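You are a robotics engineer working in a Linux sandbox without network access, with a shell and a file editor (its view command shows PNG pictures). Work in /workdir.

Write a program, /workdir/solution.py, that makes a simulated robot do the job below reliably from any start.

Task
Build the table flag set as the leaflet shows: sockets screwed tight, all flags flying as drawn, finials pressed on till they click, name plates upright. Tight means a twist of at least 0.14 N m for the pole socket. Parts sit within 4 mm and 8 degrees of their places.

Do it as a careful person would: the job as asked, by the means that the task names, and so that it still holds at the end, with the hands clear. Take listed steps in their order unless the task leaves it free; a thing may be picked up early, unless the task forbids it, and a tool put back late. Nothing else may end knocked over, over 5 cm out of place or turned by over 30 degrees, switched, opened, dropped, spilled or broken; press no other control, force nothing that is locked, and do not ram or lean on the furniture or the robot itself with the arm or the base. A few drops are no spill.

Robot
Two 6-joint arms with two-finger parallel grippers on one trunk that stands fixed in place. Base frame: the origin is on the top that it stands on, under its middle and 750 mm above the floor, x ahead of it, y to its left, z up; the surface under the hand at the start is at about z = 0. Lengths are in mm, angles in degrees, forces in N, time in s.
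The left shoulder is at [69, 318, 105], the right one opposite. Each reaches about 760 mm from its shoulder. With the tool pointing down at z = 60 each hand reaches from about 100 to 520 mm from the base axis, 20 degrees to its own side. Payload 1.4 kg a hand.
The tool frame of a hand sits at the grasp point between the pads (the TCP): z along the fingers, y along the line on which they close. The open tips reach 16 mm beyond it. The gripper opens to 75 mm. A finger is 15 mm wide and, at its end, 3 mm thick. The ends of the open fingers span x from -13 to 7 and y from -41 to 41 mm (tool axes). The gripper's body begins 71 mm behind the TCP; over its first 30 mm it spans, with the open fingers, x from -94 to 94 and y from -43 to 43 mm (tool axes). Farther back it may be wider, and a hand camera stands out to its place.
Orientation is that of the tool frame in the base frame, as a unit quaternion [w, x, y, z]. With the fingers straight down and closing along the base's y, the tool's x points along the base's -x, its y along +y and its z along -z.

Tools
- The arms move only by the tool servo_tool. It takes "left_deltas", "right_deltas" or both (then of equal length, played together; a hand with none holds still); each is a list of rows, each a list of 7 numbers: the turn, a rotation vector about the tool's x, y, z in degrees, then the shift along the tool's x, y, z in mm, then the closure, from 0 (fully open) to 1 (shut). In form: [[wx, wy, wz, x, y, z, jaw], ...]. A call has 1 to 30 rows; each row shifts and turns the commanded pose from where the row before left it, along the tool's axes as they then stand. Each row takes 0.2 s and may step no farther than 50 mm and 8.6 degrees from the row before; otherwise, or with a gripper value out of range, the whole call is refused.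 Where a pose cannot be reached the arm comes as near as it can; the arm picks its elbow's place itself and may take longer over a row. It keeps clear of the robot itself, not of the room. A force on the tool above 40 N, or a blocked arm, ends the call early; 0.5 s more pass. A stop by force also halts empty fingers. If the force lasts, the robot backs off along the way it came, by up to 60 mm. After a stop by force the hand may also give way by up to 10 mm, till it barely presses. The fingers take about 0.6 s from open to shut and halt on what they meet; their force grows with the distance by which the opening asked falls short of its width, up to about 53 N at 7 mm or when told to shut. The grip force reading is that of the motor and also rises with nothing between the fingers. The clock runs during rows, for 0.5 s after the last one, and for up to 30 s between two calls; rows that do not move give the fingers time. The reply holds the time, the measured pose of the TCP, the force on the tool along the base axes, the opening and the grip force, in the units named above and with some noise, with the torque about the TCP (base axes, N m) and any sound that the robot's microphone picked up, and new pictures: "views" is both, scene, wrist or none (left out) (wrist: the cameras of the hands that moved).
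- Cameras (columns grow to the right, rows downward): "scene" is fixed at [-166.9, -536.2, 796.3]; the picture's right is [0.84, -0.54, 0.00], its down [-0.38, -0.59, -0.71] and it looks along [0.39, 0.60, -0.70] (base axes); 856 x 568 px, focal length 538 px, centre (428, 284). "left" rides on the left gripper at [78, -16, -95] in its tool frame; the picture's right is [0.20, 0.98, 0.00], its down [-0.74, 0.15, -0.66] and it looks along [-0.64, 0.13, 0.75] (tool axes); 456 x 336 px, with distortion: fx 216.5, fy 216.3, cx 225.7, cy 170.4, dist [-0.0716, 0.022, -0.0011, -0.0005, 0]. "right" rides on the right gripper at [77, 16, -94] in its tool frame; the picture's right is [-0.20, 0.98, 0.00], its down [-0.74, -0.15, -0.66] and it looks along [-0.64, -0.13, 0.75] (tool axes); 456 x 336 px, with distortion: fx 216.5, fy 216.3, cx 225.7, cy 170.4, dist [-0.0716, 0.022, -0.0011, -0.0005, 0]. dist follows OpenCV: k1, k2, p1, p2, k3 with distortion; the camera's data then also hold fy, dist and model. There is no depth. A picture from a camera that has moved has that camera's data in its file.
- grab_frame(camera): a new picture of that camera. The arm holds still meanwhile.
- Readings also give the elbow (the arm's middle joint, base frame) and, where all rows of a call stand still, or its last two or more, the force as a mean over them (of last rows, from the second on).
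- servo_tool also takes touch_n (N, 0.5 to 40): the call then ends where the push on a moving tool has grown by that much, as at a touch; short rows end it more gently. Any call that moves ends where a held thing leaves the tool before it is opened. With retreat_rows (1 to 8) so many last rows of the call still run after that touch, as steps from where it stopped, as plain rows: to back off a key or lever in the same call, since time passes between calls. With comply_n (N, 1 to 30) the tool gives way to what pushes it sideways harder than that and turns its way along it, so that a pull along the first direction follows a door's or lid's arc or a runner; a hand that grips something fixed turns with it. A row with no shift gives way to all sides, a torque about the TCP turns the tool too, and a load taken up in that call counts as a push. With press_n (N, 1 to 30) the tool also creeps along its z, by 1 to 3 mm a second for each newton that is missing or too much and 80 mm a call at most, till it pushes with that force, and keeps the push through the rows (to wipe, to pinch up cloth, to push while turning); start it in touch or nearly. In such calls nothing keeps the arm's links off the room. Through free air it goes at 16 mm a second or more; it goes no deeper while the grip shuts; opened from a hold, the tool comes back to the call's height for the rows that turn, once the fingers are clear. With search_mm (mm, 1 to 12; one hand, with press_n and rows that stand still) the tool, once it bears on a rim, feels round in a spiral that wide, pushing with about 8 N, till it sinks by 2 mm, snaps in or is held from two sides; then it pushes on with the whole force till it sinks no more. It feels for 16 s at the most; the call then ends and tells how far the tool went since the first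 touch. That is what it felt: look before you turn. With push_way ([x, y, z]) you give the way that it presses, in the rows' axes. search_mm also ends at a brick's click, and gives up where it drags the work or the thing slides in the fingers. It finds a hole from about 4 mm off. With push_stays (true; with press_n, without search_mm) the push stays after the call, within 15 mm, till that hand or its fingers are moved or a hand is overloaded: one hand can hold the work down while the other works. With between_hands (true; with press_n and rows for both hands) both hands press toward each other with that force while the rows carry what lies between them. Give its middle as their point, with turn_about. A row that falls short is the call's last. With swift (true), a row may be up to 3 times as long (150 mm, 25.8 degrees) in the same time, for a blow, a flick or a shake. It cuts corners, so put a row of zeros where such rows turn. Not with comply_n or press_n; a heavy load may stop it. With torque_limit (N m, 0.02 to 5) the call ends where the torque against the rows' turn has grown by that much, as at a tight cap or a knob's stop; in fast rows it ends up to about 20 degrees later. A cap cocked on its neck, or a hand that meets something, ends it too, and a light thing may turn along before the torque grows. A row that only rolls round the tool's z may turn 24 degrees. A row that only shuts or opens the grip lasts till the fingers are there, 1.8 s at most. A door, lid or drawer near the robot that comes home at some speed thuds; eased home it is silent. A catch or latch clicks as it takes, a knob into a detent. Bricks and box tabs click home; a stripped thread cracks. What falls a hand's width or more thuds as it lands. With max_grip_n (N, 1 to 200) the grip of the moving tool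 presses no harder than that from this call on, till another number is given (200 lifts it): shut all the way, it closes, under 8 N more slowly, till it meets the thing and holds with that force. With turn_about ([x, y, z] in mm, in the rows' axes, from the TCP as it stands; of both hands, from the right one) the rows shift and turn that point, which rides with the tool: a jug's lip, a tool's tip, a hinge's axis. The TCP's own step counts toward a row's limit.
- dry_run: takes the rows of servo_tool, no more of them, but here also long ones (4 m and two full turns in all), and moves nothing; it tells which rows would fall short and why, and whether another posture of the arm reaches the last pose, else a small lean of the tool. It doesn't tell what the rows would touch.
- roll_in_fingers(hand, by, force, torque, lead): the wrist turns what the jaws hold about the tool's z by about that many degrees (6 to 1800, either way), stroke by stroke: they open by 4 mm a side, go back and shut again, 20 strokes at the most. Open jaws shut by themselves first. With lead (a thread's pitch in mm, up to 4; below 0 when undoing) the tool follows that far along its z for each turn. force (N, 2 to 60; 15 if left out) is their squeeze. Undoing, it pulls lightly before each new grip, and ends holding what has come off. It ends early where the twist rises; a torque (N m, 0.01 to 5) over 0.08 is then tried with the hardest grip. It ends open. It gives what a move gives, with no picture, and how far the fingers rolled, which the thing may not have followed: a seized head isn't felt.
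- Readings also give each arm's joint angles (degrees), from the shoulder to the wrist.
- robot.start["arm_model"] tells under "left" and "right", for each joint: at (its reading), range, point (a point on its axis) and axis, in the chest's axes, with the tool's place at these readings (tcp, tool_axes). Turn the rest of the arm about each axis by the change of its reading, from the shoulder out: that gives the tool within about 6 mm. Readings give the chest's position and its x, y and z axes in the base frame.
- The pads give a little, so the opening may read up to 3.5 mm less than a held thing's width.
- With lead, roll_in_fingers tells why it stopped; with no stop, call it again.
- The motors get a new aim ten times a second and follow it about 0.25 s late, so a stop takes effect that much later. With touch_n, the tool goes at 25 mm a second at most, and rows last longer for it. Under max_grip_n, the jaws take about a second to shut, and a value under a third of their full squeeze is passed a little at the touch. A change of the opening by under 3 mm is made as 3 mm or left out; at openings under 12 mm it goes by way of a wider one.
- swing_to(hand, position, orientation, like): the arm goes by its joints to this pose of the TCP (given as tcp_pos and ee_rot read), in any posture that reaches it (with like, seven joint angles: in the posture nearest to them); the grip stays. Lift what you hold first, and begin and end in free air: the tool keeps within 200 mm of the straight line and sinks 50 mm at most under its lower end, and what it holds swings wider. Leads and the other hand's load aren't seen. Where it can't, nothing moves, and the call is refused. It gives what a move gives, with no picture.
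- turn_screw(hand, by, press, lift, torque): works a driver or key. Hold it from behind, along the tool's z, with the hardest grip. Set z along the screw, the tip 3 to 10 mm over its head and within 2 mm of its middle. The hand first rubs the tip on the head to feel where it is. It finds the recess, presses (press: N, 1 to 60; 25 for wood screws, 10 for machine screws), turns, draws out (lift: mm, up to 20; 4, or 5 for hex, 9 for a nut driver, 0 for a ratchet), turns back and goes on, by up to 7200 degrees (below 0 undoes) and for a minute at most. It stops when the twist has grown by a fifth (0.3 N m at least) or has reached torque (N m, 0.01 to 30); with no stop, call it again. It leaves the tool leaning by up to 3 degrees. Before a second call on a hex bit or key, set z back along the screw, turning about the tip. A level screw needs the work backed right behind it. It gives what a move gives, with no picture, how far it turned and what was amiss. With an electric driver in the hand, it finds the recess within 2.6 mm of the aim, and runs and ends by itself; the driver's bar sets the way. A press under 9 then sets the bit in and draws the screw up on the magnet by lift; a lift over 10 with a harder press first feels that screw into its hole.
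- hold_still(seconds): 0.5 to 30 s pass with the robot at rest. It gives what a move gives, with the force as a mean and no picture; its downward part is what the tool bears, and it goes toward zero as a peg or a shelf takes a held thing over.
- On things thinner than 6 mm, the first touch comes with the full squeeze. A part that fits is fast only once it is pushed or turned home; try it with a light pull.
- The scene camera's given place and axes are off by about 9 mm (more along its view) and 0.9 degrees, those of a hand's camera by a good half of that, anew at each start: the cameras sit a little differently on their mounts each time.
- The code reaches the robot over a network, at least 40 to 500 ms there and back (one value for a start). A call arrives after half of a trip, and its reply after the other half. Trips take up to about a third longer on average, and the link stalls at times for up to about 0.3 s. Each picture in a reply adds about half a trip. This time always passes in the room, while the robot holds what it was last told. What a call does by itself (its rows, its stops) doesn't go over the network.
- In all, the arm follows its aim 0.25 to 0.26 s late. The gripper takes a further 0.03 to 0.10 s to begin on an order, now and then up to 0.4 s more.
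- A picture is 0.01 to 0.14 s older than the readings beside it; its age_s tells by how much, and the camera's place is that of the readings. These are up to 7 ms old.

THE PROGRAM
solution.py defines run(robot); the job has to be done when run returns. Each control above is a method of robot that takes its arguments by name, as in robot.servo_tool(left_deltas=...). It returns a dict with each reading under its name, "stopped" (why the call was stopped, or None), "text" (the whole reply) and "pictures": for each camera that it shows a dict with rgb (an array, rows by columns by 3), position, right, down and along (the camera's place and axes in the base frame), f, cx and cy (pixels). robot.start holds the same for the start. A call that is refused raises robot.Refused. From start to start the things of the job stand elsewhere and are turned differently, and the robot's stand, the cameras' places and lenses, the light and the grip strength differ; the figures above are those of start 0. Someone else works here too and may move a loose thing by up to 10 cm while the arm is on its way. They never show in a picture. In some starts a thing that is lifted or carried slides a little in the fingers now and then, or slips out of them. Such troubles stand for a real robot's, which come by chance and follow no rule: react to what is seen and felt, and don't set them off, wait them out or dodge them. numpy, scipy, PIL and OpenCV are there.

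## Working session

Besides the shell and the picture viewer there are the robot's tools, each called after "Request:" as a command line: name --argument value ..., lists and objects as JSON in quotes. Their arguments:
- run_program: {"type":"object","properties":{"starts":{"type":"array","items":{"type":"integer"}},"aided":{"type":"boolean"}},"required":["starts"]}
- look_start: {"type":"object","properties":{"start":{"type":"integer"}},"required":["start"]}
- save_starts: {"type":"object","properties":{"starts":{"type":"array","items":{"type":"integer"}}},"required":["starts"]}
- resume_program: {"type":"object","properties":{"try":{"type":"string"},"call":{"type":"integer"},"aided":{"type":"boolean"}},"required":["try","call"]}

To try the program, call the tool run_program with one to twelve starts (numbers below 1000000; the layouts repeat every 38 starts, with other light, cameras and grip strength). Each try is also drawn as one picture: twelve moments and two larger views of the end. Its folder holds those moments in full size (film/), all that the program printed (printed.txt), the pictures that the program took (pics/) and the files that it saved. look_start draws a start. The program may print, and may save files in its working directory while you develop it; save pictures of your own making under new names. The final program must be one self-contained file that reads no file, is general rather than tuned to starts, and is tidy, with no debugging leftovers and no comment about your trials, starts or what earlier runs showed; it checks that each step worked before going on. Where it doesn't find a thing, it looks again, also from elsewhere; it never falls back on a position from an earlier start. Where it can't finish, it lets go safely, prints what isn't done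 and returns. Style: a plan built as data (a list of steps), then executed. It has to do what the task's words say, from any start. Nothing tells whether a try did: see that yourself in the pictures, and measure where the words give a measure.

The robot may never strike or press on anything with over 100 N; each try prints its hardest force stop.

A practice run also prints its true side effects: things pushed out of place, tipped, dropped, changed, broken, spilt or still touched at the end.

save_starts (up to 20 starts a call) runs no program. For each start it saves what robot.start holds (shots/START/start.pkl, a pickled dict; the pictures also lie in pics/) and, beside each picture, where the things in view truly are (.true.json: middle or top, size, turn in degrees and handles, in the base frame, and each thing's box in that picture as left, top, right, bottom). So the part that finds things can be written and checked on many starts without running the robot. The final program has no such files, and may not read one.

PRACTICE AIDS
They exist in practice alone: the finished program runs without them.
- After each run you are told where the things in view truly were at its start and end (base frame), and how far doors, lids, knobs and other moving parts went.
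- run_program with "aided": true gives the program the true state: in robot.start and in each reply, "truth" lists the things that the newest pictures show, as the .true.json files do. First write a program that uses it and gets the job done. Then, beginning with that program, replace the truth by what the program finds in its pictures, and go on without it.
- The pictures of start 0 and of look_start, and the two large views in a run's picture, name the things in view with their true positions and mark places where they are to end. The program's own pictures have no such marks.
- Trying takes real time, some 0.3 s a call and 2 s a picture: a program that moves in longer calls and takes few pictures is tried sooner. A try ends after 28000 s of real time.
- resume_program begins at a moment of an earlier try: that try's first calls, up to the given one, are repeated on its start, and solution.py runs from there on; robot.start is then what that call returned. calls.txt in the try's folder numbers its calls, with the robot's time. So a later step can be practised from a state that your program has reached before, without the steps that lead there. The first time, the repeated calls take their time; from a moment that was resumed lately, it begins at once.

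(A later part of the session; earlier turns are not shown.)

```bash
cd /workdir && cat lc.py | head -30; python lc.py 046_start56 134 146 | cut -c1-420; python lc.py 046_start94 140 150 | cut -c1-420; cat dev.py | head -120
```

```text
# lc.py run lo hi : the calls of a run
import pickle,sys,numpy as np,re
L=pickle.load(open(f'/workdir/runs/{sys.argv[1]}/log.pkl','rb'))['calls']; n=0; lo,hi=map(int,sys.argv[2:4])
for name,k,r in L:
    n+=name!='dry_run'
    if lo<=n<=hi:
        h='left' if 'left_deltas' in k or k.get('hand')=='left' else 'right'
        note=' | '.join(l[:230] for l in r['text'].split('\n') if re.search('short|stop|heard|reach',l))
        print(n,name[:5],h[0],len(k.get(h+'_deltas',[])),*[f'{a}={b}' for a,b in k.items() if a in('views','max_grip_n','torque_limit')],*([np.round(r[h+'_tcp_pos']).astype(int),np.round(r[h+'_joint angles']).astype(int)[[0,1,3,4,5,6]],'w',r[h+'_gripper_width'],'F',np.round(r[h+'_wrist_force']).astype(int)] if name!='dry_run' else []),note)
134 servo r 13 [251 -70 235] [ 17 -29 141   2  31  68] w 0.8 F [ 8 -2 -1] stops so far: 1
135 servo l 8 [244 -11 219] [52 -2 90 55 75  3] w 0.8 F [-3  0  0] stops so far: 1
136 servo l 2 [246 -11 219] [52 -2 90 55 75  2] w 32.1 F [-3  0  0] stops so far: 1
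137 servo l 14 [227  50 296] [46 -4 72 79 71 -3] w 31.9 F [-1  0 -4] stops so far: 1
138 swing l 0 [227  49 296] [46 -4 72 79 71 -3] w 31.9 F [-1  0  1] stops so far: 1
138 dry_r l 16 every row is in reach
139 servo l 16 [278 427 337] [-31 -25  85  68  90   3] w 31.9 F [2 0 4] stops so far: 1
140 servo r 1 views=wrist [221 -66 242] [ 19 -29 141   2  23  67] w 0.8 F [4 1 0] stops so far: 1
141 servo r 1 views=wrist [221 -66 242] [ 19 -29 141   2  23  67] w 0.8 F [4 0 0] stops so far: 1
142 swing r 0 [222 -67 241] [ 19 -29 141   3  23  67] w 0.8 F [ 0  0 -1] stops so far: 1
142 dry_r r 30 every row is in reach
143 servo r 30 [290 141 180] [ 82  30 102 -25 157 -78] w 0.8 F [0 1 3] stops so far: 1
144 servo r 5 [287 140 107] [ 83  38 107 -37 157 -78] w 0.8 F [0 0 2] stops so far: 1
145 servo r 1 views=wrist [287 140 107] [ 83  38 107 -37 157 -78] w 0.8 F [-1  1  2] stops so far: 1
146 servo r 4 [288 138  86] [ 83  41 108 -41 157 -78] w 0.8 F [-1  1  2] stops so far: 1
140 servo r 14 [247 -43 225] [ 29  -3 100  59  41  22] w 0.6 F [10 -3  1] stops so far: 1
141 servo l 8 [209   2 186] [ 58 -21 121  31  85  26] w 0.6 F [-5  0  1] stops so far: 1
142 servo l 2 [215  -1 190] [ 58 -21 121  29  86  26] w 32.1 F [-4  1  0] stops so far: 1
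143 servo l 14 [175  70 250] [ 54 -33 111  54  82  23] w 31.8 F [ 0 -1 -2] stops so far: 1
144 swing l 0 [174  69 250] [ 54 -33 111  54  82  23] w 31.8 F [ 0 -1  0] stops so far: 1
144 dry_r l 16 every row is in reach
145 servo l 16 [278 428 337] [-31 -25  84  69  90   3] w 31.8 F [ 1 -2 -1] stops so far: 1
146 servo r 1 views=wrist [207 -40 234] [ 32  -3 101  66  36  21] w 0.6 F [3 1 2] stops so far: 1
147 servo r 1 views=wrist [207 -40 234] [ 32  -3 101  66  36  21] w 0.6 F [3 2 2] stops so far: 1
147 dry_r r 30 right hand would fall short: row 28, 29, 30 (row 28: the arm would meet the robot's body; short by 14.0 mm and 2.0 degrees; no clear posture reaches the last pose from here; it does with the tool turned by [-5.0, -3.0, -14.0] degr
147 dry_r r 30 right hand would fall short: row 4, 5, 6, 7, 8, 23, 24, 25, 26, 27, 28, 29, 30 (row 4: joint 4 at its end (1 is at the shoulder); short by 26.0 mm and 3.0 degrees; no clear posture reaches the last pose from here; it does with the
147 dry_r r 30 right hand would fall short: row 24, 25, 26, 27, 28, 29, 30 (row 24: the arm would meet the robot's body; short by 11.0 mm and 2.0 degrees; no clear posture reaches the last pose from here; it does with the tool turned by [-5.0, -
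147 dry_r r 30 right hand would fall short: row 2, 3, 4, 5, 22, 23, 24, 25, 26, 27, 28, 29, 30 (row 2: joint 4 at its end (1 is at the shoulder); short by 8.0 mm and 0.0 degrees; no clear posture reaches the last pose from here; it does with the
148 servo r 7 [143 -46 264] [37 -2 97 85 28 19] w 0.6 F [-3  0 -3] right hand out of reach, approached as far as the arm can: row 5 (row 5: joint 4 at its end (1 is at the shoulder); short by 8.0 mm and 0.0 degrees) | stops so far: 1
148 dry_r r 5 every row is in reach
149 servo r 5 [190 -29 291] [34  4 83 85 29 14] w 0.6 F [1 1 0] stops so far: 1
150 swing r 0 [190 -28 290] [34  4 83 84 29 13] w 0.6 F [-4 -1 -3] stops so far: 1
150 dry_r r 30 every row is in reach
# development helpers, appended to the program in practice runs only
import pickle,time,sys,os,glob,json,io,traceback
np.set_printoptions(precision=2,suppress=True,linewidth=170)
class Logged:
    def __init__(s,robot): s.r=robot; s.start=robot.start; s.Refused=robot.Refused; s.log=[]; s.n=0; s.last=robot.start; s.truth=robot.start.get('truth')
    def __getattr__(s,name):
        if name.startswith('__'): raise AttributeError(name)
        def f(**k):
            r=getattr(s.r,name)(**k)
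            if name!='dry_run': s.n+=1; s.last=r
            if r.get('truth'): s.truth=r['truth']
            s.log.append((name,k,{a:b for a,b in r.items() if a!='pictures'})); return r
        return f
_look=Arm.look
def _logged_look(self):
    v=_look(self); v.call=self.robot.n; v.clock=self.reply['clock']; save_view(v,self); return v
Arm.look=_logged_look
def save_view(v,arm):
    d={k:getattr(v,k) for k in ('side','read','way','width','camera','tool','gains','call','clock')}; d['png']=cv2.imencode('.png',v.rgb)[1]
    d['things']=[(t.kind.name,t.pose.copy(),t is arm.held) for t in CELL[0].things[3:]] if CELL else []; d['truth']=arm.robot.truth
    os.makedirs('views',exist_ok=True); pickle.dump(d,open(f'views/{v.call:04d}.pkl','wb'))
CELL=[]
def _named():
    out={}
    for k,v in globals().items():
        if isinstance(v,type) and v.__module__==Arm.__module__ or isinstance(v,(Kind,Thing,Grips)): out[k]=v
        elif isinstance(v,(tuple,list)) and v and isinstance(v[0],(Kind,Thing,Grips)): out.update({f'{k}{i}':x for i,x in enumerate(v)})
    return out
def checkpoint(cell,index,label,state=None):
    ids={id(v):k for k,v in _named().items()}; ids[id(cell.robot)]='robot'
    class P(pickle.Pickler):
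        def persistent_id(s,o): return ids.get(id(o))
    r=cell.robot.last
    for a in cell.arms: a.reply={k:v for k,v in a.reply.items() if k!='pictures'}
    with open(f'ck_{cell.robot.n:04d}.pkl','wb') as f:
        pickle.dump((r['clock'],list(r['left_joint angles'])+list(r['right_joint angles']),cell.robot.n,index,label),f); P(f).dump((cell,state))
    print(f'== ck {cell.robot.n} clock {r["clock"]:.0f} cpu {time.process_time():.0f} next {index} {label}')
def restore(robot):
    r=robot.start; me=np.array(list(r['left_joint angles'])+list(r['right_joint angles'])); best=None
    for fn in sorted(glob.glob('/workdir/runs/*/ck_*.pkl')):
        try: c,q,n,i,l=pickle.load(open(fn,'rb'))
        except Exception: continue
        d=abs(c-r['clock'])*.2+np.abs(me-q).max()
        if best is None or d<=best[0]: best=(d,fn)
    named=_named(); named['robot']=robot
    class U(pickle.Unpickler):
        def persistent_load(s,k): return named[k]
    with open(best[1],'rb') as f:
        c,q,n,i,l=pickle.load(f); cell,state=U(f).load()
    robot.n=n; print('resumed',best,i,l)
    for a in cell.arms: a.riders=getattr(a,'riders',{}); a.take_readings(r)
    cell.busy=None
    for t in cell.things: t.pose=twist(untwist(t.pose))
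    return cell,i,state
def begin(robot):
    robot=Logged(robot)
    cell,i,state=restore(robot) if robot.start['clock']>5 else (Cell(robot),0,None)
    CELL.append(cell); return cell,i,state
def finish(cell):
    pickle.dump(dict(calls=cell.robot.log),open('log.pkl','wb')); print('end clock',cell.robot.last['clock'],'cpu',round(time.process_time()),'calls',cell.robot.n)
def truths(cell,*names):
    T=cell.robot.truth or []
    if not isinstance(T,list): T=sum([v if isinstance(v,list) else v['things'] for v in T.values()],[])
    out=[]
    for t in T:
        if any(n in t['name'] for n in names) and 'yaw' in t:
            s=(t['name'],t['centre'],t['yaw'],t['tilt'])
            if s not in out: out.append(s)
    return out
def state_line(arm,tag=''):
    r=arm.reply; n=arm.name
    print(tag,'part',arm.held.pose[:3,3] if arm.held else arm.tool[:3,3],'lag',arm.aim-arm.read,'F',r[n+'_wrist_force'],'T',r[n+'_wrist_torque'],'w',arm.width,[l for l in r['text'].split('\n') if not l.startswith(('left','right','chest','clock'))])
def raw(arm,rows,**k):
    jaw=float(np.clip(1-arm.opening/OPENING,0,1))
    arm.take_readings(arm.robot.servo_tool(**{arm.name+'_deltas':[[*map(float,r),jaw] for r in rows]},**k))
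def read_way(arm,way):
    """true direction -> direction in the rows' axes"""
    t=links(arm.stated_root,arm.build.read_joints(arm.solve(np.array([arm.tool,nudge(arm.tool,np.r_[way*2,0,0,0])])),0))[:,6]
    return unit((inverse(t[0])@t[1])[:3,3])
```

```bash
cd /workdir && python lc.py 046_start56 122 133 | cut -c1-380; python lc.py 046_start94 131 139 | cut -c1-380; cat src/g_planning.py; cat x9.py x3.py
```

```text
122 servo r 9 max_grip_n=200 [275 -78 244] [ 15 -29 140  -1  35  67] w 0.8 F [-6  7  0] 
122 dry_r l 11 every row is in reach
123 servo l 11 max_grip_n=200 [265 -19 227] [52 -1 89 52 77  0] w 0.8 F [  7 -11   2] 
124 hold_ r 0 [274 -78 243] [ 15 -29 140  -1  35  67] w 0.8 F [-5  8 -1] 
124 dry_r r 9 every row is in reach
125 servo r 9 max_grip_n=200 [276 -79 242] [ 15 -29 140  -1  35  67] w 0.8 F [-8 11 -1] 
125 dry_r l 11 every row is in reach
126 servo l 11 max_grip_n=200 [264 -17 226] [52 -1 89 52 77  1] w 0.8 F [ 10 -16   4] 
127 hold_ r 0 [275 -79 242] [ 15 -29 140  -1  35  67] w 0.8 F [-7 11 -2] 
127 dry_r r 8 every row is in reach
128 servo r 8 max_grip_n=200 [276 -80 242] [ 14 -29 140  -1  34  66] w 0.8 F [-8 16 -3] 
128 dry_r l 10 every row is in reach
129 servo l 10 max_grip_n=200 [262 -16 224] [52 -1 90 52 77  1] w 0.8 F [  9 -18   3] 
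130 hold_ r 0 [276 -81 241] [ 14 -29 140  -1  34  66] w 0.8 F [-8 17 -2] 
131 servo l 1 views=wrist [261 -14 224] [52 -1 90 52 77  1] w 0.8 F [ 10 -19   2] 
131 dry_r r 8 every row is in reach
132 servo r 8 max_grip_n=200 [277 -82 240] [ 14 -29 140   0  34  66] w 0.8 F [-12  20  -3] 
132 dry_r l 9 every row is in reach
133 servo l 9 max_grip_n=200 [266 -21 226] [52 -1 90 50 77  2] w 0.8 F [0 0 1] stops so far: 1 | stopped in row 7 (left hand): the arm was blocked; the commanded pose is now the measured one
131 servo r 9 max_grip_n=200 [286 -46 243] [26 -4 98 52 44 21] w 0.6 F [-12   6  -9] 
131 dry_r l 11 every row is in reach
132 servo l 11 max_grip_n=200 [237  -1 198] [ 56 -20 120  27  89  23] w 0.6 F [11 -9  9] 
133 hold_ r 0 [286 -46 242] [26 -4 98 52 44 21] w 0.6 F [-12   8  -8] 
133 dry_r r 8 every row is in reach
134 servo r 8 max_grip_n=200 [287 -47 242] [25 -4 97 53 44 20] w 0.6 F [-17   8 -12] 
134 dry_r l 10 every row is in reach
135 servo l 10 max_grip_n=200 [234   0 197] [ 57 -21 120  27  89  24] w 0.9 F [ 16 -10  10] 
136 hold_ r 0 [287 -47 243] [26 -4 97 53 44 20] w 0.6 F [-16  10 -12] 
137 servo l 1 views=wrist [234   1 196] [ 57 -21 120  27  89  24] w 0.6 F [ 15 -10   9] 
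137 dry_r r 8 every row is in reach
138 servo r 8 max_grip_n=200 [289 -47 243] [25 -3 97 54 44 20] w 0.6 F [-19  11 -13] 
138 dry_r l 9 every row is in reach
139 servo l 9 max_grip_n=200 [241  -5 198] [ 57 -20 120  25  90  24] w 0.6 F [ 2 -2  1] stops so far: 1 | stopped in row 5 (left hand): the arm was blocked; the commanded pose is now the measured one


# ---------------------------------------------------------------- keeping clear

FAR = 30.0  # clearances beyond this all count the same
TRAVEL_MARGIN = 14.0
RETREATS = ((0, 35), (40, 0), (0, 80), (40, 60), (90, 0), (0, 140), (90, 120))  # back along the fingers, and up
JOINT_WEIGHTS = np.array([1.3, 1.3, 1.1, 1, 1, 0.9])


def cheap_first(items, costs, most):
    order = np.argsort(costs)[:min(most, np.isfinite(costs).sum())]
    return items[order], costs[order]


def gap_to_things(balls, things):
    """For each set of balls (..., n, 4), the least gap to the table and the things."""
    flat = balls.reshape(-1, 4)
    gaps = np.minimum(flat[:, 2] - flat[:, 3], FAR)
    lows, highs = (flat[:, :3] - flat[:, 3:] - FAR).T.copy(), (flat[:, :3] + flat[:, 3:] + FAR).T.copy()
    low_all, high_all = lows.min(1), highs.max(1)
    for thing in things:
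        low, high = thing.bounds()
        if (low < high_all).all() and (high > low_all).all():
            near = np.flatnonzero(np.all([(lows[k] < high[k]) & (highs[k] > low[k]) for k in range(3)], 0))
            if len(near):
                gaps[near] = np.minimum(gaps[near], thing.distance(flat[near, :3]) - flat[near, 3])
    return gaps.reshape(balls.shape[:-1]).min(-1)


def gap_between(some, others):
    apart = length(some[..., :, None, :3] - others[..., None, :, :3]) - some[..., :, None, 3] - others[..., None, :, 3]
    return apart.min((-1, -2))


class Space:
    """The room that one arm has: things stand in it, and the other arm keeps still in the given posture."""

    def __init__(self, arm, things, other, other_joints, hand, skip=()):
        self.arm, self.things, self.hand = arm, things, hand
        rough = other.hand(other.width, skip)[2 * len(FINGER_BALLS) - 1:]
        self.other = np.concatenate([other.body(other_joints), moved_balls(other.frames(other_joints)[6], np.concatenate([rough, FINGER_HULL]))])

    def gaps(self, q):
        """For each posture, the least gap to what stands round the arm, and that to itself or to a posture that it must avoid."""
        q = np.atleast_2d(q)
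        if len(q) > 400:
            return np.concatenate([self.gaps(part) for part in np.array_split(q, len(q) // 300 + 1)])
        frames, body = self.arm.frames(q), self.arm.body(q)
        tool, wrist = frames[:, 6], carry(inverse(self.arm.build.root), frames[:, 4, :3, 3])
        hand, guarded = moved_balls(tool, self.hand), moved_balls(tool, GUARDED_HULL)
        rough = np.concatenate([hand[:, 2 * len(FINGER_BALLS)::2], hand[:, 2 * len(FINGER_BALLS) + len(HAND_BALLS)][:, None],
                                moved_balls(tool, FINGER_HULL)], 1)
        outer = [gap_to_things(np.concatenate([hand, body[:, 4:]], 1), self.things), gap_between(np.concatenate([rough, body[:, 6:]], 1), self.other) - 10]
        own = [gap_between(rough, body[:, :12]) - 4, gap_between(guarded, body[:, 2:3]), gap_between(guarded, GUARDED_FEET),
               gap_between(guarded, self.other[:3]) - 36, 1.5 * (q[:, 2] - 25), length(wrist[:, :2]) - 60]  # the last two: the elbow stretched, the wrist over the first joint
        shunned = [2 * (length((q - posture) * JOINT_WEIGHTS) - 10) for posture in self.arm.shunned]
        return np.column_stack([np.min(outer, 0), np.min(own + shunned, 0)])

    def clearance(self, q):
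        return self.gaps(q).min(1)

    def route(self, start, goal, margin=TRAVEL_MARGIN):
        """Postures through which the arm gets from start to goal in straight lines of its joints, or None."""
        arm, ends = self.arm, np.array([start, goal])
        end_tools, end_gaps = arm.frames(ends)[:, 6], self.gaps(ends)

        def advance(a, b):
            """How far the way from one posture to another is free."""
            line = np.linspace(a, b, int(np.abs(a - b).max() / 1.6) + 3)
            for first in range(0, len(line), 24):
                tools = arm.frames(line[first:first + 24])[:, 6]
                away = length(tools[:, None, :3, 3] - end_tools[:, :3, 3]) + 50 * length(tools[:, None, :3, Z] - end_tools[:, :3, Z])
                tight = (self.gaps(line[first:first + 24]) < np.minimum(margin, (end_gaps - 1.5 + 0.12 * away[..., None]).min(1))).any(1)
                if tight.any():
                    return line[int(0.8 * (first + tight.argmax()))]
            return b

        def grow(tree, target):
            chain = tree[length((np.array([chain[-1] for chain in tree]) - target) * JOINT_WEIGHTS).argmin()]
            longer = chain + [advance(chain[-1], target)]
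            tree += [longer] * int(np.abs(longer[-1] - chain[-1]).max() > 2)
            return longer

        def shortened(chain):
            last = next((k for k in range(len(chain) - 1, 1, -1) if advance(chain[0], chain[k]) is chain[k]), 1)
            return [chain[last]] + (shortened(chain[last:]) if last < len(chain) - 1 else [])

        if advance(start, goal) is goal:
            return [goal]
        rng, trees, routes = np.random.default_rng(0), ([[start]], [[goal]]), []
        for count in range(900):
            own, other = trees[count % 2], trees[1 - count % 2]
            root = own[rng.integers(len(own)) * (count >= 2 * len(RETREATS))][-1]
            if count < 2 * len(RETREATS) or rng.random() < 0.4:
                tool, (back, up) = arm.frames(root)[6], RETREATS[count // 2 % len(RETREATS)]
                target = arm.solve(nudge(tool, np.r_[up * UP - back * tool[:3, Z], 0, 0, 0] + rng.normal(size=6) * (count > 30) * (15, 15, 15, 8, 8, 8)))
            else:
                target = root + rng.choice([0, 0.5]) * (ends.mean(0) - root) + rng.normal(size=6) * rng.choice([8, 16, 30]) - (0, 10, 0, 5, 0, 0)
            if np.isfinite(target).all():
                one = grow(own, np.clip(target, JOINT_LOW + arm.build.zero + 3, JOINT_HIGH + arm.build.zero - 3))
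                two = grow(other, one[-1])
                if two[-1] is one[-1]:
                    routes.append(shortened((one + two[-2::-1])[::1 - count % 2 * 2]))
            if len(routes) * count > 60:
                break
        if not routes and margin > 8:
            return self.route(start, goal, margin - 3.5)
        return min(routes, key=lambda stops: (length(np.diff([start] + stops, axis=0) * JOINT_WEIGHTS) + 25).sum(), default=None)
# tangle layouts: truth is logged during the tug; some stop after the untangling
N=int(os.getcwd().split('start')[-1]) if 'start' in os.getcwd() else 0
def _looking_hold(self,seconds):
    r=Logged.__getattr__(self,'hold_still')(seconds=seconds)
    cell=CELL[0]; _looking_hold.n+=1
    if _looking_hold.n%3==1:
        for a in cell.arms: a.take_readings(r)
        cell.arms[0].look(); r=self.last
    return r
_looking_hold.n=0
Logged.hold_still=_looking_hold
if N % 38 in (18,22,36):
    CAP_CLOCK=5500
    if N>80: LAST_STAGE=2; CAP_TROUBLES=4; CAP_CLOCK=2000
_attempt=attempt
STATE=[]; LAST_STAGE=99
class Abort(BaseException): pass
CAP_CLOCK,CAP_TROUBLES=4800,14
def attempt(robot,text,action,*a):
    cell=CELL[0]; steps=STATE[0]; step=next((s for s in steps if s.text==text),None)
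    if step:
        if cell.robot.n: checkpoint(cell,0,text,[(s.text,s.troubles,s.done) for s in steps])
        if cell.robot.last['clock']-STATE[1]>CAP_CLOCK or sum(s.troubles for s in steps)-STATE[2]>=CAP_TROUBLES: raise Abort
        print('##',text,step.troubles)
    def f(*a):
        try: action(*a)
        except Trouble: print('TROUBLE at call',cell.robot.n,[l for l in cell.robot.last['text'].split('\n') if l.startswith(('heard','stop'))]); raise
        except Exception: print('TROUBLE CRASH'); traceback.print_exc(file=sys.stdout); raise Trouble('crash')
        finally: sys.stdout.flush()
    return _attempt(robot,text,f,*a)
def run(robot):
    real=sys.stdout; sys.stdout=open('out.txt','w')
    cell,i,state=begin(robot); steps=make_plan()
    for t,n,d in state or ():
        for s in steps:
            if s.text==t: s.troubles,s.done=n,d
    STATE.extend([steps,robot.start['clock'],sum(s.troubles for s in steps)])
    steps[:]=[s for s in steps if s.stage<=LAST_STAGE]
    try: carry_out(cell,steps); print('##','end'); clear_hands(cell)
    except Abort: print('## aborted')
    left=open_steps(cell,steps); print('the flag set is built' if not left else 'not done')
    finish(cell); sys.stdout.close(); sys.stdout=real
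    print(len(left),'left;',sum(s.troubles for s in steps),'troubles')
```

```bash
cd /workdir && cat > t140.py <<'EOF'
# commanded pose vs measured during tugs
import pickle,sys,numpy as np
from S import *
np.set_printoptions(precision=1,suppress=True,linewidth=170)
def P(r,h): return pose(Rotation.from_quat(np.roll(r[h+'_ee_rot'],-1)).as_matrix(),np.array(r[h+'_tcp_pos']))
for run in sys.argv[1:]:
    L=pickle.load(open(f'/workdir/runs/{run}/log.pkl','rb'))['calls']; n=0; cmd={}
    print(run); last={}
    for name,k,r in L:
        if name=='dry_run': continue
        n+=1
        if name=='swing_to': cmd[k['hand']]=pose(Rotation.from_quat(np.roll(k['orientation'],-1)).as_matrix(),np.array(k['position']))
        if name=='servo_tool':
            for h in('left','right'):
                if h+'_deltas' in k and h in cmd:
                    for row in k[h+'_deltas']: cmd[h]=cmd[h]@twist(np.r_[row[3:6],row[:3]])
                    if k.get('max_grip_n')==200 and len(k[h+'_deltas'])>5:
                        m=P(r,h) if not r['stopped'] else last[h]
                        o=offset(cmd[h],m); 
                        q=solve_joints(shift(60,300*SIDES[h]),np.array([cmd[h],m]),np.eye(4))
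                        if length(o[:3])>55 or r['stopped']: print(n,h,f'{length(o[:3]):.0f} mm {length(o[3:]):.0f} deg',q[0]-q[1],r['stopped'] or '')
                    if r['stopped']: cmd[h]=P(r,h)
                    last[h]=P(r,h)
EOF
python t140.py 046_start56 046_start94 046_start74 046_start112 046_start60 2>&1 | awk '{k=$2} /^046/{print;c["left"]=0;c["right"]=0;next} c[k]++<5 || /stopped/'| head -70
```

```text
046_start56
123 left 70 mm 16 deg [-0.8 -8.6 14.4  9.4  0.7 -2.2] 
126 left 98 mm 22 deg [ -1.3 -12.7  19.4  14.8   1.1  -2.6] 
128 right 56 mm 15 deg [-9.3  3.9 -5.   0.6  5.8 -4.7] 
129 left 121 mm 27 deg [ -1.8 -16.3  23.1  19.6   1.6  -3.2] 
132 right 64 mm 18 deg [-10.7   4.5  -6.    1.    6.7  -5.6] 
133 left 138 mm 31 deg [ -2.2 -19.2  25.6  23.6   1.8  -3.6] stopped in row 7 (left hand): the arm was blocked; the commanded pose is now the measured one
046_start94
129 left 90 mm 20 deg [-4.1 -3.3 15.7  6.5  3.2 -3.7] 
131 right 59 mm 15 deg [-6.8  4.2 -9.3 -2.   4.2 -7.9] 
132 left 126 mm 28 deg [-6.2 -5.3 21.9 10.1  4.6 -5.1] 
134 right 75 mm 19 deg [ -8.6   5.3 -12.   -2.7   5.4  -9.6] 
135 left 153 mm 35 deg [-8.4 -7.  26.4 13.3  6.2 -7. ] 
138 right 86 mm 22 deg [ -9.9   5.9 -13.8  -3.2   6.  -11.1] 
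139 left 174 mm 39 deg [-10.7  -8.9  30.   15.7   7.4  -9.1] stopped in row 5 (left hand): the arm was blocked; the commanded pose is now the measured one
046_start74
180 right 61 mm 15 deg [-4.5 -1.3  9.7  3.4  3.4  1.2] 
182 left 66 mm 17 deg [ 9.  -3.5  7.3  8.1 -7.9  5. ] 
183 right 75 mm 18 deg [-5.4 -1.7 12.   4.5  4.2  1.4] 
186 left 75 mm 19 deg [10.4 -4.4  8.4  9.4 -9.   5.8] 
187 right 85 mm 21 deg [-6.1 -1.9 13.6  5.1  4.7  1.5] 
189 left 74 mm 19 deg [10.4 -4.6  8.1  9.4 -9.1  5.8] 
190 right 85 mm 21 deg [-6.2 -2.  13.6  5.1  4.8  1.5] 
192 left 74 mm 19 deg [10.5 -4.6  8.1  9.3 -9.   5.9] 
193 right 84 mm 21 deg [-6.1 -1.7 13.3  5.2  4.9  1.4] 
196 left 73 mm 19 deg [10.6 -4.5  7.6  9.5 -9.2  6. ] 
046_start112
178 right 68 mm 16 deg [ -6.5 -10.4  11.8   2.4   7.8  -9.7] 
180 left 67 mm 14 deg [ 8.1  6.1 -4.3  3.8 -6.6  4.3] 
181 right 83 mm 20 deg [ -8.1 -12.9  13.9   3.    9.5 -12.5] 
184 left 77 mm 16 deg [ 9.4  6.9 -4.9  4.  -7.6  5. ] 
185 right 95 mm 23 deg [ -9.4 -14.9  15.3   3.4  10.8 -14.9] 
187 left 77 mm 16 deg [ 9.4  6.9 -4.8  4.2 -7.5  5.1] 
188 right 95 mm 23 deg [ -9.4 -14.9  15.2   3.8  10.6 -14.7] 
190 left 77 mm 16 deg [ 9.5  6.9 -4.8  4.1 -7.4  5.1] 
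191 right 94 mm 23 deg [ -9.4 -14.9  15.2   3.7  10.7 -14.6] 
194 left 77 mm 16 deg [ 9.4  7.  -5.   4.2 -7.6  6.1] 
046_start60
236 left 59 mm 14 deg [ 7.2  3.1  5.3  0.5 -4.6  1. ] 
239 left 85 mm 21 deg [10.5  4.3  7.6  0.8 -7.1  2.1] 
242 left 105 mm 26 deg [13.3  5.4  9.3  0.9 -8.8  3.2] 
246 left 118 mm 29 deg [ 15.4   6.   10.5   1.1 -10.    4.3] 
249 left 118 mm 29 deg [15.5  6.1 10.2  1.5 -9.9  4.5] 
```

```bash
cd /workdir && cat > t141.py <<'EOF'
import pickle,sys,numpy as np
from S import *
np.set_printoptions(precision=1,suppress=True,linewidth=170)
for run in sys.argv[1:]:
    L=pickle.load(open(f'/workdir/runs/{run}/log.pkl','rb'))['calls']; n=0; seen={}
    print(run)
    for name,k,r in L:
        if name=='dry_run': continue
        n+=1
        if name=='hold_still':
            out=[]
            for h in('left','right'):
                a=r[h+'_joint angles']; m=-SIDES[h]
                q=np.array([m*a[0],a[1],a[3],a[4],m*(a[5]-90),m*a[6]]); F=-np.array(r[h+'_wrist_force'])
                fr=links(shift(60,300*SIDES[h]),q)
                o=joint_torques(fr,fr[6,:3,3],F)/STIFFNESS
                out.append(f'{h} F {length(F):.0f} off {o} tcp {length(offset(links(shift(60,300*SIDES[h]),q+o)[6],fr[6])[:3]):.0f}')
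            if k['seconds']==21 or k['seconds']==24 and n-seen.get(0,0)>25: print(n,k,*out); seen[0]=n if k['seconds']==24 else 0
EOF
python t141.py 046_start56 046_start94 046_start74 046_start112 046_start60; sed -n 1,157p src/a_geometry.py | grep -n "def joint_torques" -A12; grep -n "def links" -B12 -A22 src/*.py | cut -d- -f3- | head -60
```

```text
046_start56
130 {'seconds': 21} left F 23 off [ 0.4 -1.3  2.9 28.5 -0.7  0.3] tcp 131 right F 19 off [-4.   0.1 -0.7 -2.7  9.3 -0.6] tcp 50
046_start94
136 {'seconds': 21} left F 20 off [-1.8  1.2  4.8 26.2  7.   0.3] tcp 146 right F 22 off [ -4.5  -1.6  -3.6 -14.3   6.   -0.5] tcp 85
046_start74
184 {'seconds': 21} left F 18 off [  3.1  -1.    0.7  10.  -10.5  -0.1] tcp 61 right F 20 off [-3.  -0.5  2.  13.   7.5 -0.1] tcp 72
188 {'seconds': 24} left F 23 off [  4.   -0.8   1.3  12.9 -14.6  -0. ] tcp 84 right F 24 off [-3.3 -0.7  2.4 16.1  7.8  0.3] tcp 85
325 {'seconds': 21} left F 21 off [ 3.6  1.7  4.3 15.2 -8.8 -0.4] tcp 117 right F 21 off [-3.3 -3.1 -2.  -0.8 -5.7  0.3] tcp 44
329 {'seconds': 24} left F 25 off [  4.5   2.2   5.2  18.6 -11.4  -0.3] tcp 145 right F 24 off [-3.6 -3.6 -2.3 -0.5 -7.   0.3] tcp 51
355 {'seconds': 24} left F 1 off [-0.   0.3  0.3  1.2 -0.1 -0.1] tcp 9 right F 3 off [-0.4 -0.5 -0.4 -0.4 -1.3  0.2] tcp 8
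046_start112
182 {'seconds': 21} left F 19 off [ 5.5  1.1 -0.4 -2.7 -9.8 -0.4] tcp 65 right F 23 off [-1.9 -2.3  2.1 19.3 12.7  0.3] tcp 91
186 {'seconds': 24} left F 22 off [  6.4   1.4  -0.1  -2.4 -11.2  -0.1] tcp 76 right F 24 off [-1.7 -2.7  1.8 19.  12.9  0.2] tcp 89
252 {'seconds': 21} left F 17 off [ 3.5 -1.  -0.6 -0.1  0.8  0. ] tcp 22 right F 20 off [-2.4 -0.9  2.2  9.9 10.   0.1] tcp 72
255 {'seconds': 24} left F 20 off [ 4.1 -1.5 -1.1 -1.2  1.5 -0.5] tcp 30 right F 25 off [-3.4 -1.4  2.2 10.4 14.  -0.4] tcp 84
282 {'seconds': 24} left F 4 off [ 0.2 -0.8 -0.7 -0.9  2.7 -0.6] tcp 16 right F 2 off [ 0.1 -0.   0.3  1.5 -0.1  0.3] tcp 8
046_start60
244 {'seconds': 21} left F 20 off [  3.9   1.1   2.9  12.2 -15.8  -0.1] tcp 105 right F 22 off [-1.6 -3.5 -0.7  4.9  8.8 -0.1] tcp 44
248 {'seconds': 24} left F 20 off [  4.1   1.2   2.8  11.8 -16.6   0. ] tcp 106 right F 25 off [-1.3 -3.9 -0.7  5.9  8.3  0.1] tcp 43
274 {'seconds': 24} left F 20 off [  4.2   1.2   2.5  10.4 -17.1   0.2] tcp 101 right F 25 off [-0.8 -3.9 -0.8  6.3  6.4  0.4] tcp 35
147:def joint_torques(frames, points, force):
148-    """The torques (N m) that a force at a point puts on the six joints."""
149-    axes = np.stack([frames[..., k, :3, axis] for k, axis in enumerate(JOINT_AXES)], -2)
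150-    return (np.cross(points[..., None, :] - frames[..., :6, :3, 3], force) * axes).sum(-1) / 1000
151-
152-
153-def weight_torques(q):
154-    frames = links(np.eye(4), q)
155-    masses = ((1, 1.3, (0, 0, 132)), (2, 0.95, (-30, 0, 122)), (3, 0.46, (0, 0, 37)), (4, 0.35, (0, 0, 0)), (5, 0.75, (5, 0, 65)))
156-    return sum(joint_torques(frames, carry(frames[..., link, :, :], [middle])[..., 0, :], -9.81 * mass * UP) * (np.arange(6) <= link)
157-               for link, mass, middle in masses)

# ---------------------------------------------------------------- kinematics

SIDES = {"left": 1, "right": -1}
UPPER_ARM, FOREARM, ELBOW_STEP, WRIST = 264.0, 245.0, 60.0, 74.0
JOINT_AXES = (Z, Y, Y, Y, X, Z)
JOINT_STEPS = (shift(z=105), shift(x=20), shift(z=UPPER_ARM), shift(-ELBOW_STEP, 0, FOREARM), shift(z=WRIST), shift())
TOOL = shift(44, 0, 166.3)
JOINT_LOW = np.array([-148, -88, 2, -88, -82, -118.0])
JOINT_HIGH = np.array([148, 118, 175, 88, 82, 118.0])


src/a_geometry.py:121:def links(root, q, tool=TOOL):
    """The frames of the six links and of the tool, for joint angles q."""
    q, frames, T = np.asarray(q, float), [], root
    for k in range(6):
        T = T @ JOINT_STEPS[k] @ turn(JOINT_AXES[k], q[..., k])
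        frames.append(T)
    return np.stack(frames + [T @ tool], -3)


def solve_joints(root, goal, tool=TOOL):
    """The joint angles that give a tool pose, elbow up; NaN where it is too far."""
    T = inverse(root @ JOINT_STEPS[0]) @ goal @ inverse(tool)
    swing = np.arctan2(T[..., 1, 3], T[..., 0, 3])
    T = turn(Z, -np.degrees(swing)) @ T
    pitch = (np.arctan2(T[..., 0, 2], T[..., 2, 2]) + 1) % (2 * np.pi) - 1
    out = T[..., 0, 3] - JOINT_STEPS[1][0, 3] - WRIST * np.sin(pitch)
    up = T[..., 2, 3] - WRIST * np.cos(pitch)
    a, b = UPPER_ARM, np.hypot(FOREARM, ELBOW_STEP)
    cosine = (out ** 2 + up ** 2 - a ** 2 - b ** 2) / (2 * a * b)
    bend = np.arccos(np.where(np.abs(cosine) < 0.985, cosine, np.nan))
    shoulder = np.arctan2(out, up) - np.arctan2(b * np.sin(bend), a + b * np.cos(bend))
    elbow = bend + np.arctan2(ELBOW_STEP, FOREARM)
    return np.degrees(np.stack([swing, shoulder, elbow, pitch - shoulder - elbow,
```

```bash
cd /workdir && grep -n "Unseen" src/*.py; cat t128.py; cat off.py; sed -n 1,140p src/h_search.py
```

```text
src/a_geometry.py:24:class Unseen(Trouble):
src/i_cell.py:211:        raise Unseen("no camera gets to see the place")
src/o_poles.py:122:            raise Unseen("the socket doesn't show from the side")
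src/o_poles.py:142:            raise Unseen("the pole doesn't show from the side")
src/o_poles.py:169:            except Unseen as trouble:
src/o_poles.py:180:        with contextlib.suppress(Unseen):
from vv import *
ims=[]
for a in sys.argv[1:]:
    run,cs=a.split(':')
    for c in cs.split(','):
        v=vload(run,int(c)); im=np.clip(v.rgb*v.gains*1.15,0,255).astype(np.uint8)[...,::-1].copy()
        for t in v.things:
            if t.kind in FLAGS:
                for u in trace(t.kind.solids,t.pose,v,()).pixels: cv2.circle(im,(int(u[0]*8),int(u[1]*8)),6,(0,255,0),-1,cv2.LINE_AA,3)
        im=im[::-1,::-1].copy(); cv2.putText(im,f'{run[-2:]} {c}',(3,12),0,.45,(255,255,0),1); ims.append(im)
cv2.imwrite('v/a.png',mont(ims,3))
# off.load(run, ck) -> the cell as checkpointed, without a robot
import S,pickle,time
from S import *
np.set_printoptions(precision=1,suppress=True,linewidth=170)
def _named():
    out={}
    for k,v in vars(S).items():
        if isinstance(v,type) and v.__module__=='S' or isinstance(v,(Kind,Thing,Grips)): out[k]=v
        elif isinstance(v,(tuple,list)) and v and isinstance(v[0],(Kind,Thing,Grips)): out.update({f'{k}{i}':x for i,x in enumerate(v)})
    return out
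def load(run,ck):
    named=_named(); named['robot']=None
    class U(pickle.Unpickler):
        def persistent_load(s,k): return named[k]
    with open(f'/workdir/runs/{run}/ck_{ck:04d}.pkl','rb') as f:
        pickle.load(f); cell,state=U(f).load()
    cell.busy=None; cell.zones=[]; cell.lost=getattr(cell,'lost',set()); cell.troubles=getattr(cell,'troubles',0)
    for a in cell.arms: a.riders=getattr(a,'riders',{}); a.shunned=getattr(a,'shunned',[]); a.heard=''; a.stale=getattr(a,'stale',0); a.arrived=getattr(a,'arrived',None)
    return cell


# ---------------------------------------------------------------- finding things

SURE = 0.5  # the score from which a thing counts as found
SHOWY = (BASE, SOCKET, FINIAL, TRAY, *FLAGS, *PLATES)


def best_views(views, point, radius, count, face=None):
    """Views that show much of a ball round a point, from near and from different sides; of a flat thing, those that show its face."""
    ball = point + radius * np.array([(0, 0, 0), (1, 0, 0), (-1, 0, 0), (0, 1, 0), (0, -1, 0), (0, 0, 0.3)])
    ways = np.array([view.camera[:3, 3] - point for view in views])
    worth, chosen = np.array([view.shows(ball) for view in views]) / (length(ways) + radius), []
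    worth *= 1 if face is None else 0.1 + ramp(np.abs(unit(ways) @ face), 0.15, 0.5)
    least = 0.2 * worth.max()
    while len(chosen) < count and worth.max() > least:
        chosen.append(worth.argmax())
        worth *= 1 - 0.4 * ramp(unit(ways) @ unit(ways[chosen[-1]]), 0.9, 1)
        worth[chosen[-1]] = 0
    return [views[k] for k in chosen]


def colour_spots(views, colour, height, width, low, high):
    """The places at that height, best first, where the views agree on a patch of the colour up to that wide."""
    step = max(2.5, width / 12)
    points = np.dstack(np.broadcast_arrays(*np.meshgrid(np.arange(low[0], high[0], step), np.arange(low[1], high[1], step)), float(height)))
    total, voters = 0, 1e-3
    for view in views:
        weight = (200 / (length(points - view.camera[:3, 3]) + 50)) ** 3
        votes, say = view.votes(colour, view.pixels(points))
        total, voters = total + weight * votes, voters + weight * say
    share = cv2.GaussianBlur(np.float32(ramp(total / voters, -0.6, 0.8) * (voters > 0.03)), (0, 0), width / step / 3.5)
    patch = cv2.morphologyEx(share, cv2.MORPH_TOPHAT, np.ones((int(3 * width / step) | 1,) * 2, np.uint8))
    peaks = (patch >= cv2.dilate(patch, np.ones((int(width / step) | 1,) * 2, np.uint8))) & (patch > 0.04)
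    return points[peaks][np.argsort(-patch[peaks])]


def agreement(kind, poses, views, stride=1):
    """For each pose, how well the views show the kind's colours where its surface would be; about 1 at best."""
    total, weights = 0, 1e-9
    for view in views:
        to_camera, votes, voters, whole = inverse(view.camera) @ poses, 0, 0, 1e-9
        for colour, skin in kind.skin.items():
            local, normals = carry(to_camera, skin[::stride, :3]), skin[::stride, 3:] @ np.swapaxes(to_camera[:, :3, :3], 1, 2)
            facing = np.maximum(-np.einsum("nij,nij->ni", normals, local), 0) / length(local) * stride / kind.area
            vote, say = view.votes(colour, to_pixels(local))
            votes, voters, whole = votes + (facing * vote).sum(1), voters + (facing * say).sum(1), whole + facing.sum(1)
        weight = 200 / length(view.camera[:3, 3] - poses[:, :3, 3].mean(0))
        total = total + weight * np.maximum(votes, -0.3 * voters)
        weights = weights + weight * (0.2 * whole + 0.8 * voters) * (0.8 + 0.2 / whole)
    return total / weights


def rough_poses(kind, spot, views):
    """A few resting poses near a spot that go best with the colours in the views, and the best one's agreement."""
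    reach = kind.size.max()
    steps = np.linspace(-0.35, 0.35, 3 if reach < 50 else 6) * min(reach, 120)
    x, y, z, yaw, rest = grid(steps, steps, (0, BOARD_TOP)[:1 + (reach < 150)], np.arange(0, 360, 20 if reach < 50 else 12), range(len(kind.rests)))
    poses = shift(spot[0] + x, spot[1] + y, z) @ turn(Z, yaw) @ kind.rests[rest]
    hopeful = np.argsort(-agreement(kind, poses, views[:4], stride=4 if reach < 50 else 12))[:400]
    poses, groups = poses[hopeful], (rest * 4 + yaw // 90)[hopeful]
    scores = agreement(kind, poses, views, stride=2)
    order = np.argsort(-scores)
    return scores.max(), poses[order[np.sort(np.unique(groups[order], return_index=True)[1])[:6]]]


def match_colours(kind, poses, views):
    """The best three of the poses, each moved about till it goes best with the colours in the views."""
    reach, tilts, rng = kind.size.max(), 0.6 * (len(kind.rests) > 1), np.random.default_rng(0)
    spread = np.r_[np.array([1, 1, max(tilts, 0.15)]) * min(reach / 7, 12), np.array([tilts, tilts, 1]) * min(12, 900 / reach)]
    poses = poses @ shift(*kind.middle)
    for count, scale in zip(np.linspace(6, 3, 12).astype(int), np.geomspace(1, 0.08, 12)):
        poses = poses[:count]
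        moves = rng.normal(size=(len(poses), 30, 6)) * (rng.random((len(poses), 30, 6)) < 0.5) * spread * scale
        moves[:, 0] = 0
        tried = nudge(poses[:, None], moves)
        tried[..., 2, 3] -= np.minimum(carry(tried, kind.corners - kind.middle)[..., 2].min(-1) + 3, 0)
        scores = agreement(kind, tried.reshape(-1, 4, 4) @ shift(*-kind.middle), views, 1 + (scale > 0.3)).reshape(len(poses), -1)
        poses = tried[np.arange(len(poses)), scores.argmax(1)][np.argsort(-scores.max(1))]
    return poses @ shift(*-kind.middle)


def fit_thing(kind, start, views, others, slack=None, reaches=(7, 4, 3, 2), pivot=None):
    """The thing with its outline fitted to the views, scored from 0 to about 1 by edges and colours."""
    slack = (5, 5, 5) + (min(15, 800 / kind.size.max()),) * 3 if slack is None else slack
    near = [other for other in others if other.distance(carry(start, [kind.middle]))[0] < 200 and other.kind is not LEAFLET]
    blockers = [piece for other in near for piece in other.pieces()]
    fit = fit_outline(kind.drawn, start, views, slack, blockers, reaches, pivot=kind.middle if pivot is None else pivot)
    colours = agreement(kind, fit.pose[None], views)[0] if kind.colours else fit.support
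    return Thing(kind, fit.pose, float(np.sqrt(fit.support * max(colours, 0.01)) * ramp(fit.count, 0, 30)), fit.support if fit.count > 12 else np.nan)


def right_way_round(thing, views, others):
    """The best of the poses in which a thing with much the same outline could be lying."""
    if thing.kind in FLAGS:
        flips = [shift(49, 0, 30) @ turn(axis, 180) @ shift(-49, 0, -30) for axis in (X, Y, Z)]
    elif thing.kind is BASE:
        flips = [shift(x) @ turn(Z, half_turn) for x in (0, -12, 12, -24, 24) for half_turn in (0, 180)][1:]
    elif thing.kind in (BOARD, POLE_BOARD, FLAG_BOARD):
        flips = [turn(Z, 90)]
    else:
        flips = [shift(*thing.kind.middle) @ turn(X, 180) @ shift(*-thing.kind.middle)]
    return max([thing] + [fit_thing(thing.kind, thing.pose @ flip, views, others) for flip in flips], key=Thing.merit)


def stars_up(flag, views):
    """The pose of the Chinese flag, turned over if the views show its stars at the other end of the sleeve."""
    def yellowness(at):
        spots, total, weight = carry(at, np.column_stack(grid((18, 21, 24), [0], (41.5, 44.5, 47.5)))), 0, 1
        for view in views:
            pixels = view.pixels(spots)[None]
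            red, green, blue = (sample(view.rgb, pixels)[0] * view.gains + 1).T
            say = sample(view.open, pixels)[0] / 255 * abs(unit(view.camera[:3, 3] - at[:3, 3]) @ at[:3, Y])
            total, weight = total + say @ ((green - blue) / (red + green + blue)), weight + say.sum()
        return total / weight

    over = flag.pose @ shift(z=60) @ turn(X, 180)
    return over if yellowness(over) > yellowness(flag.pose) + 0.02 else flag.pose


def lettering_up(plate, views):
    """The pose of a name plate, turned over if the views show its lettering in the lower half."""
    over, darker = plate.pose @ shift(z=plate.kind.size[Z]) @ turn(X, 180), 0
    spots = carry(np.array([plate.pose, over]), np.column_stack(grid(np.arange(-36, 36), [0], (21, 23, 25))))
    for view in views:
        light = np.log(sample(view.rgb, view.pixels(spots)).mean(-1) + 1)
        darker += sample(view.open, view.pixels(spots)).min(0) / 255 @ (light[0] - light[1]) * abs(unit(view.camera[:3, 3] - plate.middle()) @ over[:3, Y])
    return over if darker > 0 else plate.pose


def second_opinions(thing, views, others):
    """The thing fitted afresh round the same place: from every way in which it may rest or, if it has no colour, by its edges alone."""
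    kind = thing.kind
    if not kind.colours:
        starts = [best_shift(kind.drawn, thing.pose, views, 20)]
    else:
        poses = shift(*thing.middle()[:2], BOARD_TOP / 2) @ turn(Z, np.arange(0, 360, 20)) @ kind.rests[:, None]
        starts = [match_colours(kind, some, views)[0] for some in poses.reshape(-1, 6, 4, 4)]
    return [fit_thing(kind, start, views, others) for start in starts]
```

```bash
cd /workdir && ls runs/046_start56/views | tr '\n' ' '; echo; ls runs/046_start98/views | tr '\n' ' '; echo; ls runs/046_start94/views | tr '\n' ' '; cat tt.py
```

```text
0007.pkl 0009.pkl 0011.pkl 0013.pkl 0015.pkl 0017.pkl 0019.pkl 0021.pkl 0023.pkl 0025.pkl 0027.pkl 0029.pkl 0031.pkl 0033.pkl 0037.pkl 0039.pkl 0041.pkl 0043.pkl 0045.pkl 0047.pkl 0049.pkl 0051.pkl 0053.pkl 0055.pkl 0057.pkl 0059.pkl 0061.pkl 0063.pkl 0066.pkl 0068.pkl 0070.pkl 0072.pkl 0074.pkl 0076.pkl 0079.pkl 0086.pkl 0088.pkl 0090.pkl 0092.pkl 0094.pkl 0103.pkl 0105.pkl 0107.pkl 0109.pkl 0111.pkl 0121.pkl 0131.pkl 0140.pkl 0141.pkl 0145.pkl 0154.pkl 0156.pkl 0159.pkl 0162.pkl 0164.pkl 0167.pkl 0169.pkl 0172.pkl 0175.pkl 0179.pkl 0182.pkl 0184.pkl 0186.pkl 0188.pkl 0190.pkl 0193.pkl 0196.pkl 0198.pkl 0201.pkl 0204.pkl 0207.pkl 0210.pkl 0212.pkl 0214.pkl 0216.pkl 0220.pkl 0222.pkl 0224.pkl 0226.pkl 0228.pkl 0231.pkl 0234.pkl 0236.pkl 0238.pkl 0240.pkl 0243.pkl 0245.pkl 0248.pkl 0250.pkl 0252.pkl 0255.pkl 0258.pkl 0261.pkl 0265.pkl 0267.pkl 0270.pkl 0273.pkl 0276.pkl 0280.pkl 0282.pkl 0284.pkl 0286.pkl 0289.pkl 0292.pkl 0295.pkl 0297.pkl 0299.pkl 0301.pkl 0303.pkl 0306.pkl 0308.pkl 0311.pkl 0314.pkl 0316.pkl 0319.pkl 0322.pkl 0325.pkl 0328.pkl 0330.pkl 0334.pkl 0337.pkl 0340.pkl 
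0007.pkl 0009.pkl 0011.pkl 0013.pkl 0015.pkl 0017.pkl 0019.pkl 0021.pkl 0023.pkl 0025.pkl 0027.pkl 0029.pkl 0031.pkl 0033.pkl 0037.pkl 0039.pkl 0041.pkl 0043.pkl 0045.pkl 0047.pkl 0049.pkl 0051.pkl 0053.pkl 0055.pkl 0057.pkl 0059.pkl 0061.pkl 0063.pkl 0067.pkl 0069.pkl 0072.pkl 0075.pkl 0078.pkl 0080.pkl 0082.pkl 0084.pkl 0086.pkl 0088.pkl 0090.pkl 0097.pkl 0099.pkl 0102.pkl 0104.pkl 0106.pkl 0108.pkl 0110.pkl 0112.pkl 0114.pkl 
0007.pkl 0009.pkl 0011.pkl 0013.pkl 0015.pkl 0017.pkl 0019.pkl 0021.pkl 0023.pkl 0025.pkl 0027.pkl 0029.pkl 0031.pkl 0033.pkl 0037.pkl 0039.pkl 0041.pkl 0043.pkl 0045.pkl 0047.pkl 0049.pkl 0051.pkl 0053.pkl 0055.pkl 0057.pkl 0059.pkl 0061.pkl 0063.pkl 0067.pkl 0070.pkl 0072.pkl 0074.pkl 0076.pkl 0078.pkl 0080.pkl 0083.pkl 0091.pkl 0093.pkl 0095.pkl 0097.pkl 0099.pkl 0109.pkl 0112.pkl 0114.pkl 0117.pkl 0119.pkl 0127.pkl 0137.pkl 0146.pkl 0147.pkl 0153.pkl 0162.pkl 0164.pkl 0167.pkl 0169.pkl 0171.pkl 0173.pkl 0176.pkl 0178.pkl 0181.pkl 0184.pkl 0188.pkl 0190.pkl 0192.pkl 0195.pkl 0197.pkl 0199.pkl 0203.pkl 0205.pkl 0207.pkl 0210.pkl 0212.pkl 0214.pkl 0217.pkl 0219.pkl 0223.pkl 0225.pkl 0227.pkl 0230.pkl 0232.pkl 0236.pkl 0240.pkl 0242.pkl 0245.pkl 0248.pkl 0250.pkl 0252.pkl 0254.pkl 0257.pkl 0260.pkl 0262.pkl 0264.pkl 0266.pkl 0270.pkl 0272.pkl 0275.pkl 0279.pkl 0281.pkl 0284.pkl 0286.pkl 0288.pkl 0291.pkl 0293.pkl 0296.pkl 0299.pkl 0301.pkl 0304.pkl 0306.pkl 0310.pkl 0314.pkl 0316.pkl 0318.pkl 0321.pkl 0325.pkl 0328.pkl 0330.pkl 0333.pkl 0335.pkl 0337.pkl 0340.pkl 0346.pkl 0348.pkl 0350.pkl 0353.pkl 0355.pkl 0357.pkl 0360.pkl 0362.pkl 0364.pkl 0367.pkl 0370.pkl 0372.pkl 0375.pkl 0377.pkl 0381.pkl 0384.pkl 0386.pkl 0389.pkl 0392.pkl 0394.pkl 0396.pkl 0401.pkl 0406.pkl 0408.pkl 0411.pkl 0414.pkl 0417.pkl 0420.pkl import pickle,glob
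def truth_at(run,call):
    T=pickle.load(open(f'/workdir/runs/{run}/views/{call:04d}.pkl','rb'))['truth'] or []
    if not isinstance(T,list): T=sum([v if isinstance(v,list) else v['things'] for v in T.values()],[])
    return T
def vcalls(run): return sorted(int(f[-8:-4]) for f in glob.glob(f'/workdir/runs/{run}/views/*.pkl'))
def track(run,name,lo,hi,near=None):
    last=None
    for c in vcalls(run):
        if lo<=c<=hi:
            s=sorted({(*map(int,t['centre']),int(t['yaw']),int(t['tilt'])) for t in truth_at(run,c) if name in t['name'] and 'yaw' in t and (near is None or abs(t['centre'][0]-near[0])+abs(t['centre'][1]-near[1])<near[2])})
            if s and s!=last: print(c,*s,end='; '); last=s
    print()
```

```bash
cd /workdir && sed -n 140,185p src/h_search.py; python t128.py 046_start56:145,159,162,164,167,169 046_start98:102,104,106 046_start94:167,169,171
```

```text
def bands(view, long, broad, low, high, others):
    """The ends of the straight bands of that size that a view shows best between two corners, apart from the outlines of known things."""
    stands = [other for other in others if other.kind in (BASE, POLE_BOARD, FLAG_BOARD)]
    unknown = view.without([other for other in others if other not in stands]).open > 0
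    for piece in (piece for stand in stands for piece in stand.pieces()):
        unknown &= cv2.morphologyEx(np.uint8(view.open_area(0, [piece])), cv2.MORPH_GRADIENT, np.ones((7, 7), np.uint8)) == 0
    middle, reach = (low[:2] + high[:2]) / 2, (length(high[:2] - low[:2]) + long) / 2
    points = np.dstack(np.broadcast_arrays(*np.meshgrid(np.arange(-reach, reach, 4), np.arange(-reach, reach)), 0.0))
    found, half = [], round(0.55 * broad)
    for frame in shift(*middle, BOARD_TOP) @ turn(Z, np.arange(0, 180, 2)):
        places = carry(frame, points)
        pixels = view.pixels(places)
        rgb = cv2.blur(np.float32(sample(view.rgb, pixels)), (4, 1))
        slope = length(np.roll(rgb, 1, 0) - np.roll(rgb, -1, 0))
        edges = slope / (slope + 0.1 * length(rgb) + 6) * sample(np.uint8(unknown), pixels)
        lines = cv2.dilate(cv2.blur(cv2.dilate(edges, np.ones((2, 1))), (int(long / 4), 1)), np.ones((2 + (broad > 10) * 2, 1)))
        clutter = np.minimum(np.roll(lines, half + 7, 0), np.roll(lines, -half - 7, 0))
        scores = np.minimum(np.roll(lines, half + 1, 0), np.roll(lines, 1 - half, 0)) - 0.5 * clutter
        scores *= ((places[..., :2] > low[:2]) & (places[..., :2] < high[:2])).all(-1)
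        found.append((scores.max(), carry(frame, points.reshape(-1, 3)[scores.argmax()] + np.outer((-0.5, 0.5), (long, 0, 0)))))
    found = [ends for score, ends in sorted(found, key=lambda band: -band[0]) if score > 0.1]
    return [ends for k, ends in enumerate(found) if all(length(ends.mean(0) - better.mean(0)) > 25 for better in found[:k])][:2]


def search_by_edges(kind, views, low, high, others):
    """The best fit of a lying thing without a colour of its own, as a list of one, or of none if nothing fits well."""
    size, found = np.sort(kind.solids[0].high - kind.solids[0].low), []

    def fitted(start, views):
        thing = fit_thing(kind, start, views, others)
        axis = carry(thing.pose, kind.middle + np.outer(np.linspace(-0.5, 0.5, 20), kind.size * (kind.size == kind.size.max())))
        if min(axis[:, Z].min(), *(other.distance(axis).min() for other in others)) < -0.5 or sum(view.shows(axis) for view in views) < 1.3:
            thing.score = 0
        return thing

    for view in views[-4:]:
        eye = view.camera[:3, 3]
        for ends in bands(view, size[2], size[1], np.maximum(low[:2], eye[:2] - 350), np.minimum(high[:2], eye[:2] + 350), others):
            near = best_views(views, ends.mean(0), 50, 4)
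            for heights in ((4, 4), (12, 12), (4, 17), (17, 4), (4, 35), (35, 4), (12, 45), (45, 12), (25, 25)):
                first, last = eye + (ends - eye) * ((eye[Z] - np.array(heights)) / (eye[Z] - BOARD_TOP))[:, None]
                way, across = unit(last - first), unit(np.cross(UP, last - first))
                along = pose(np.column_stack([way, across, np.cross(way, across)]) @ kind.rests[-1][:3, :3], (first + last) / 2)
                found.append((fitted(along @ shift(*-kind.middle), near), near))
```

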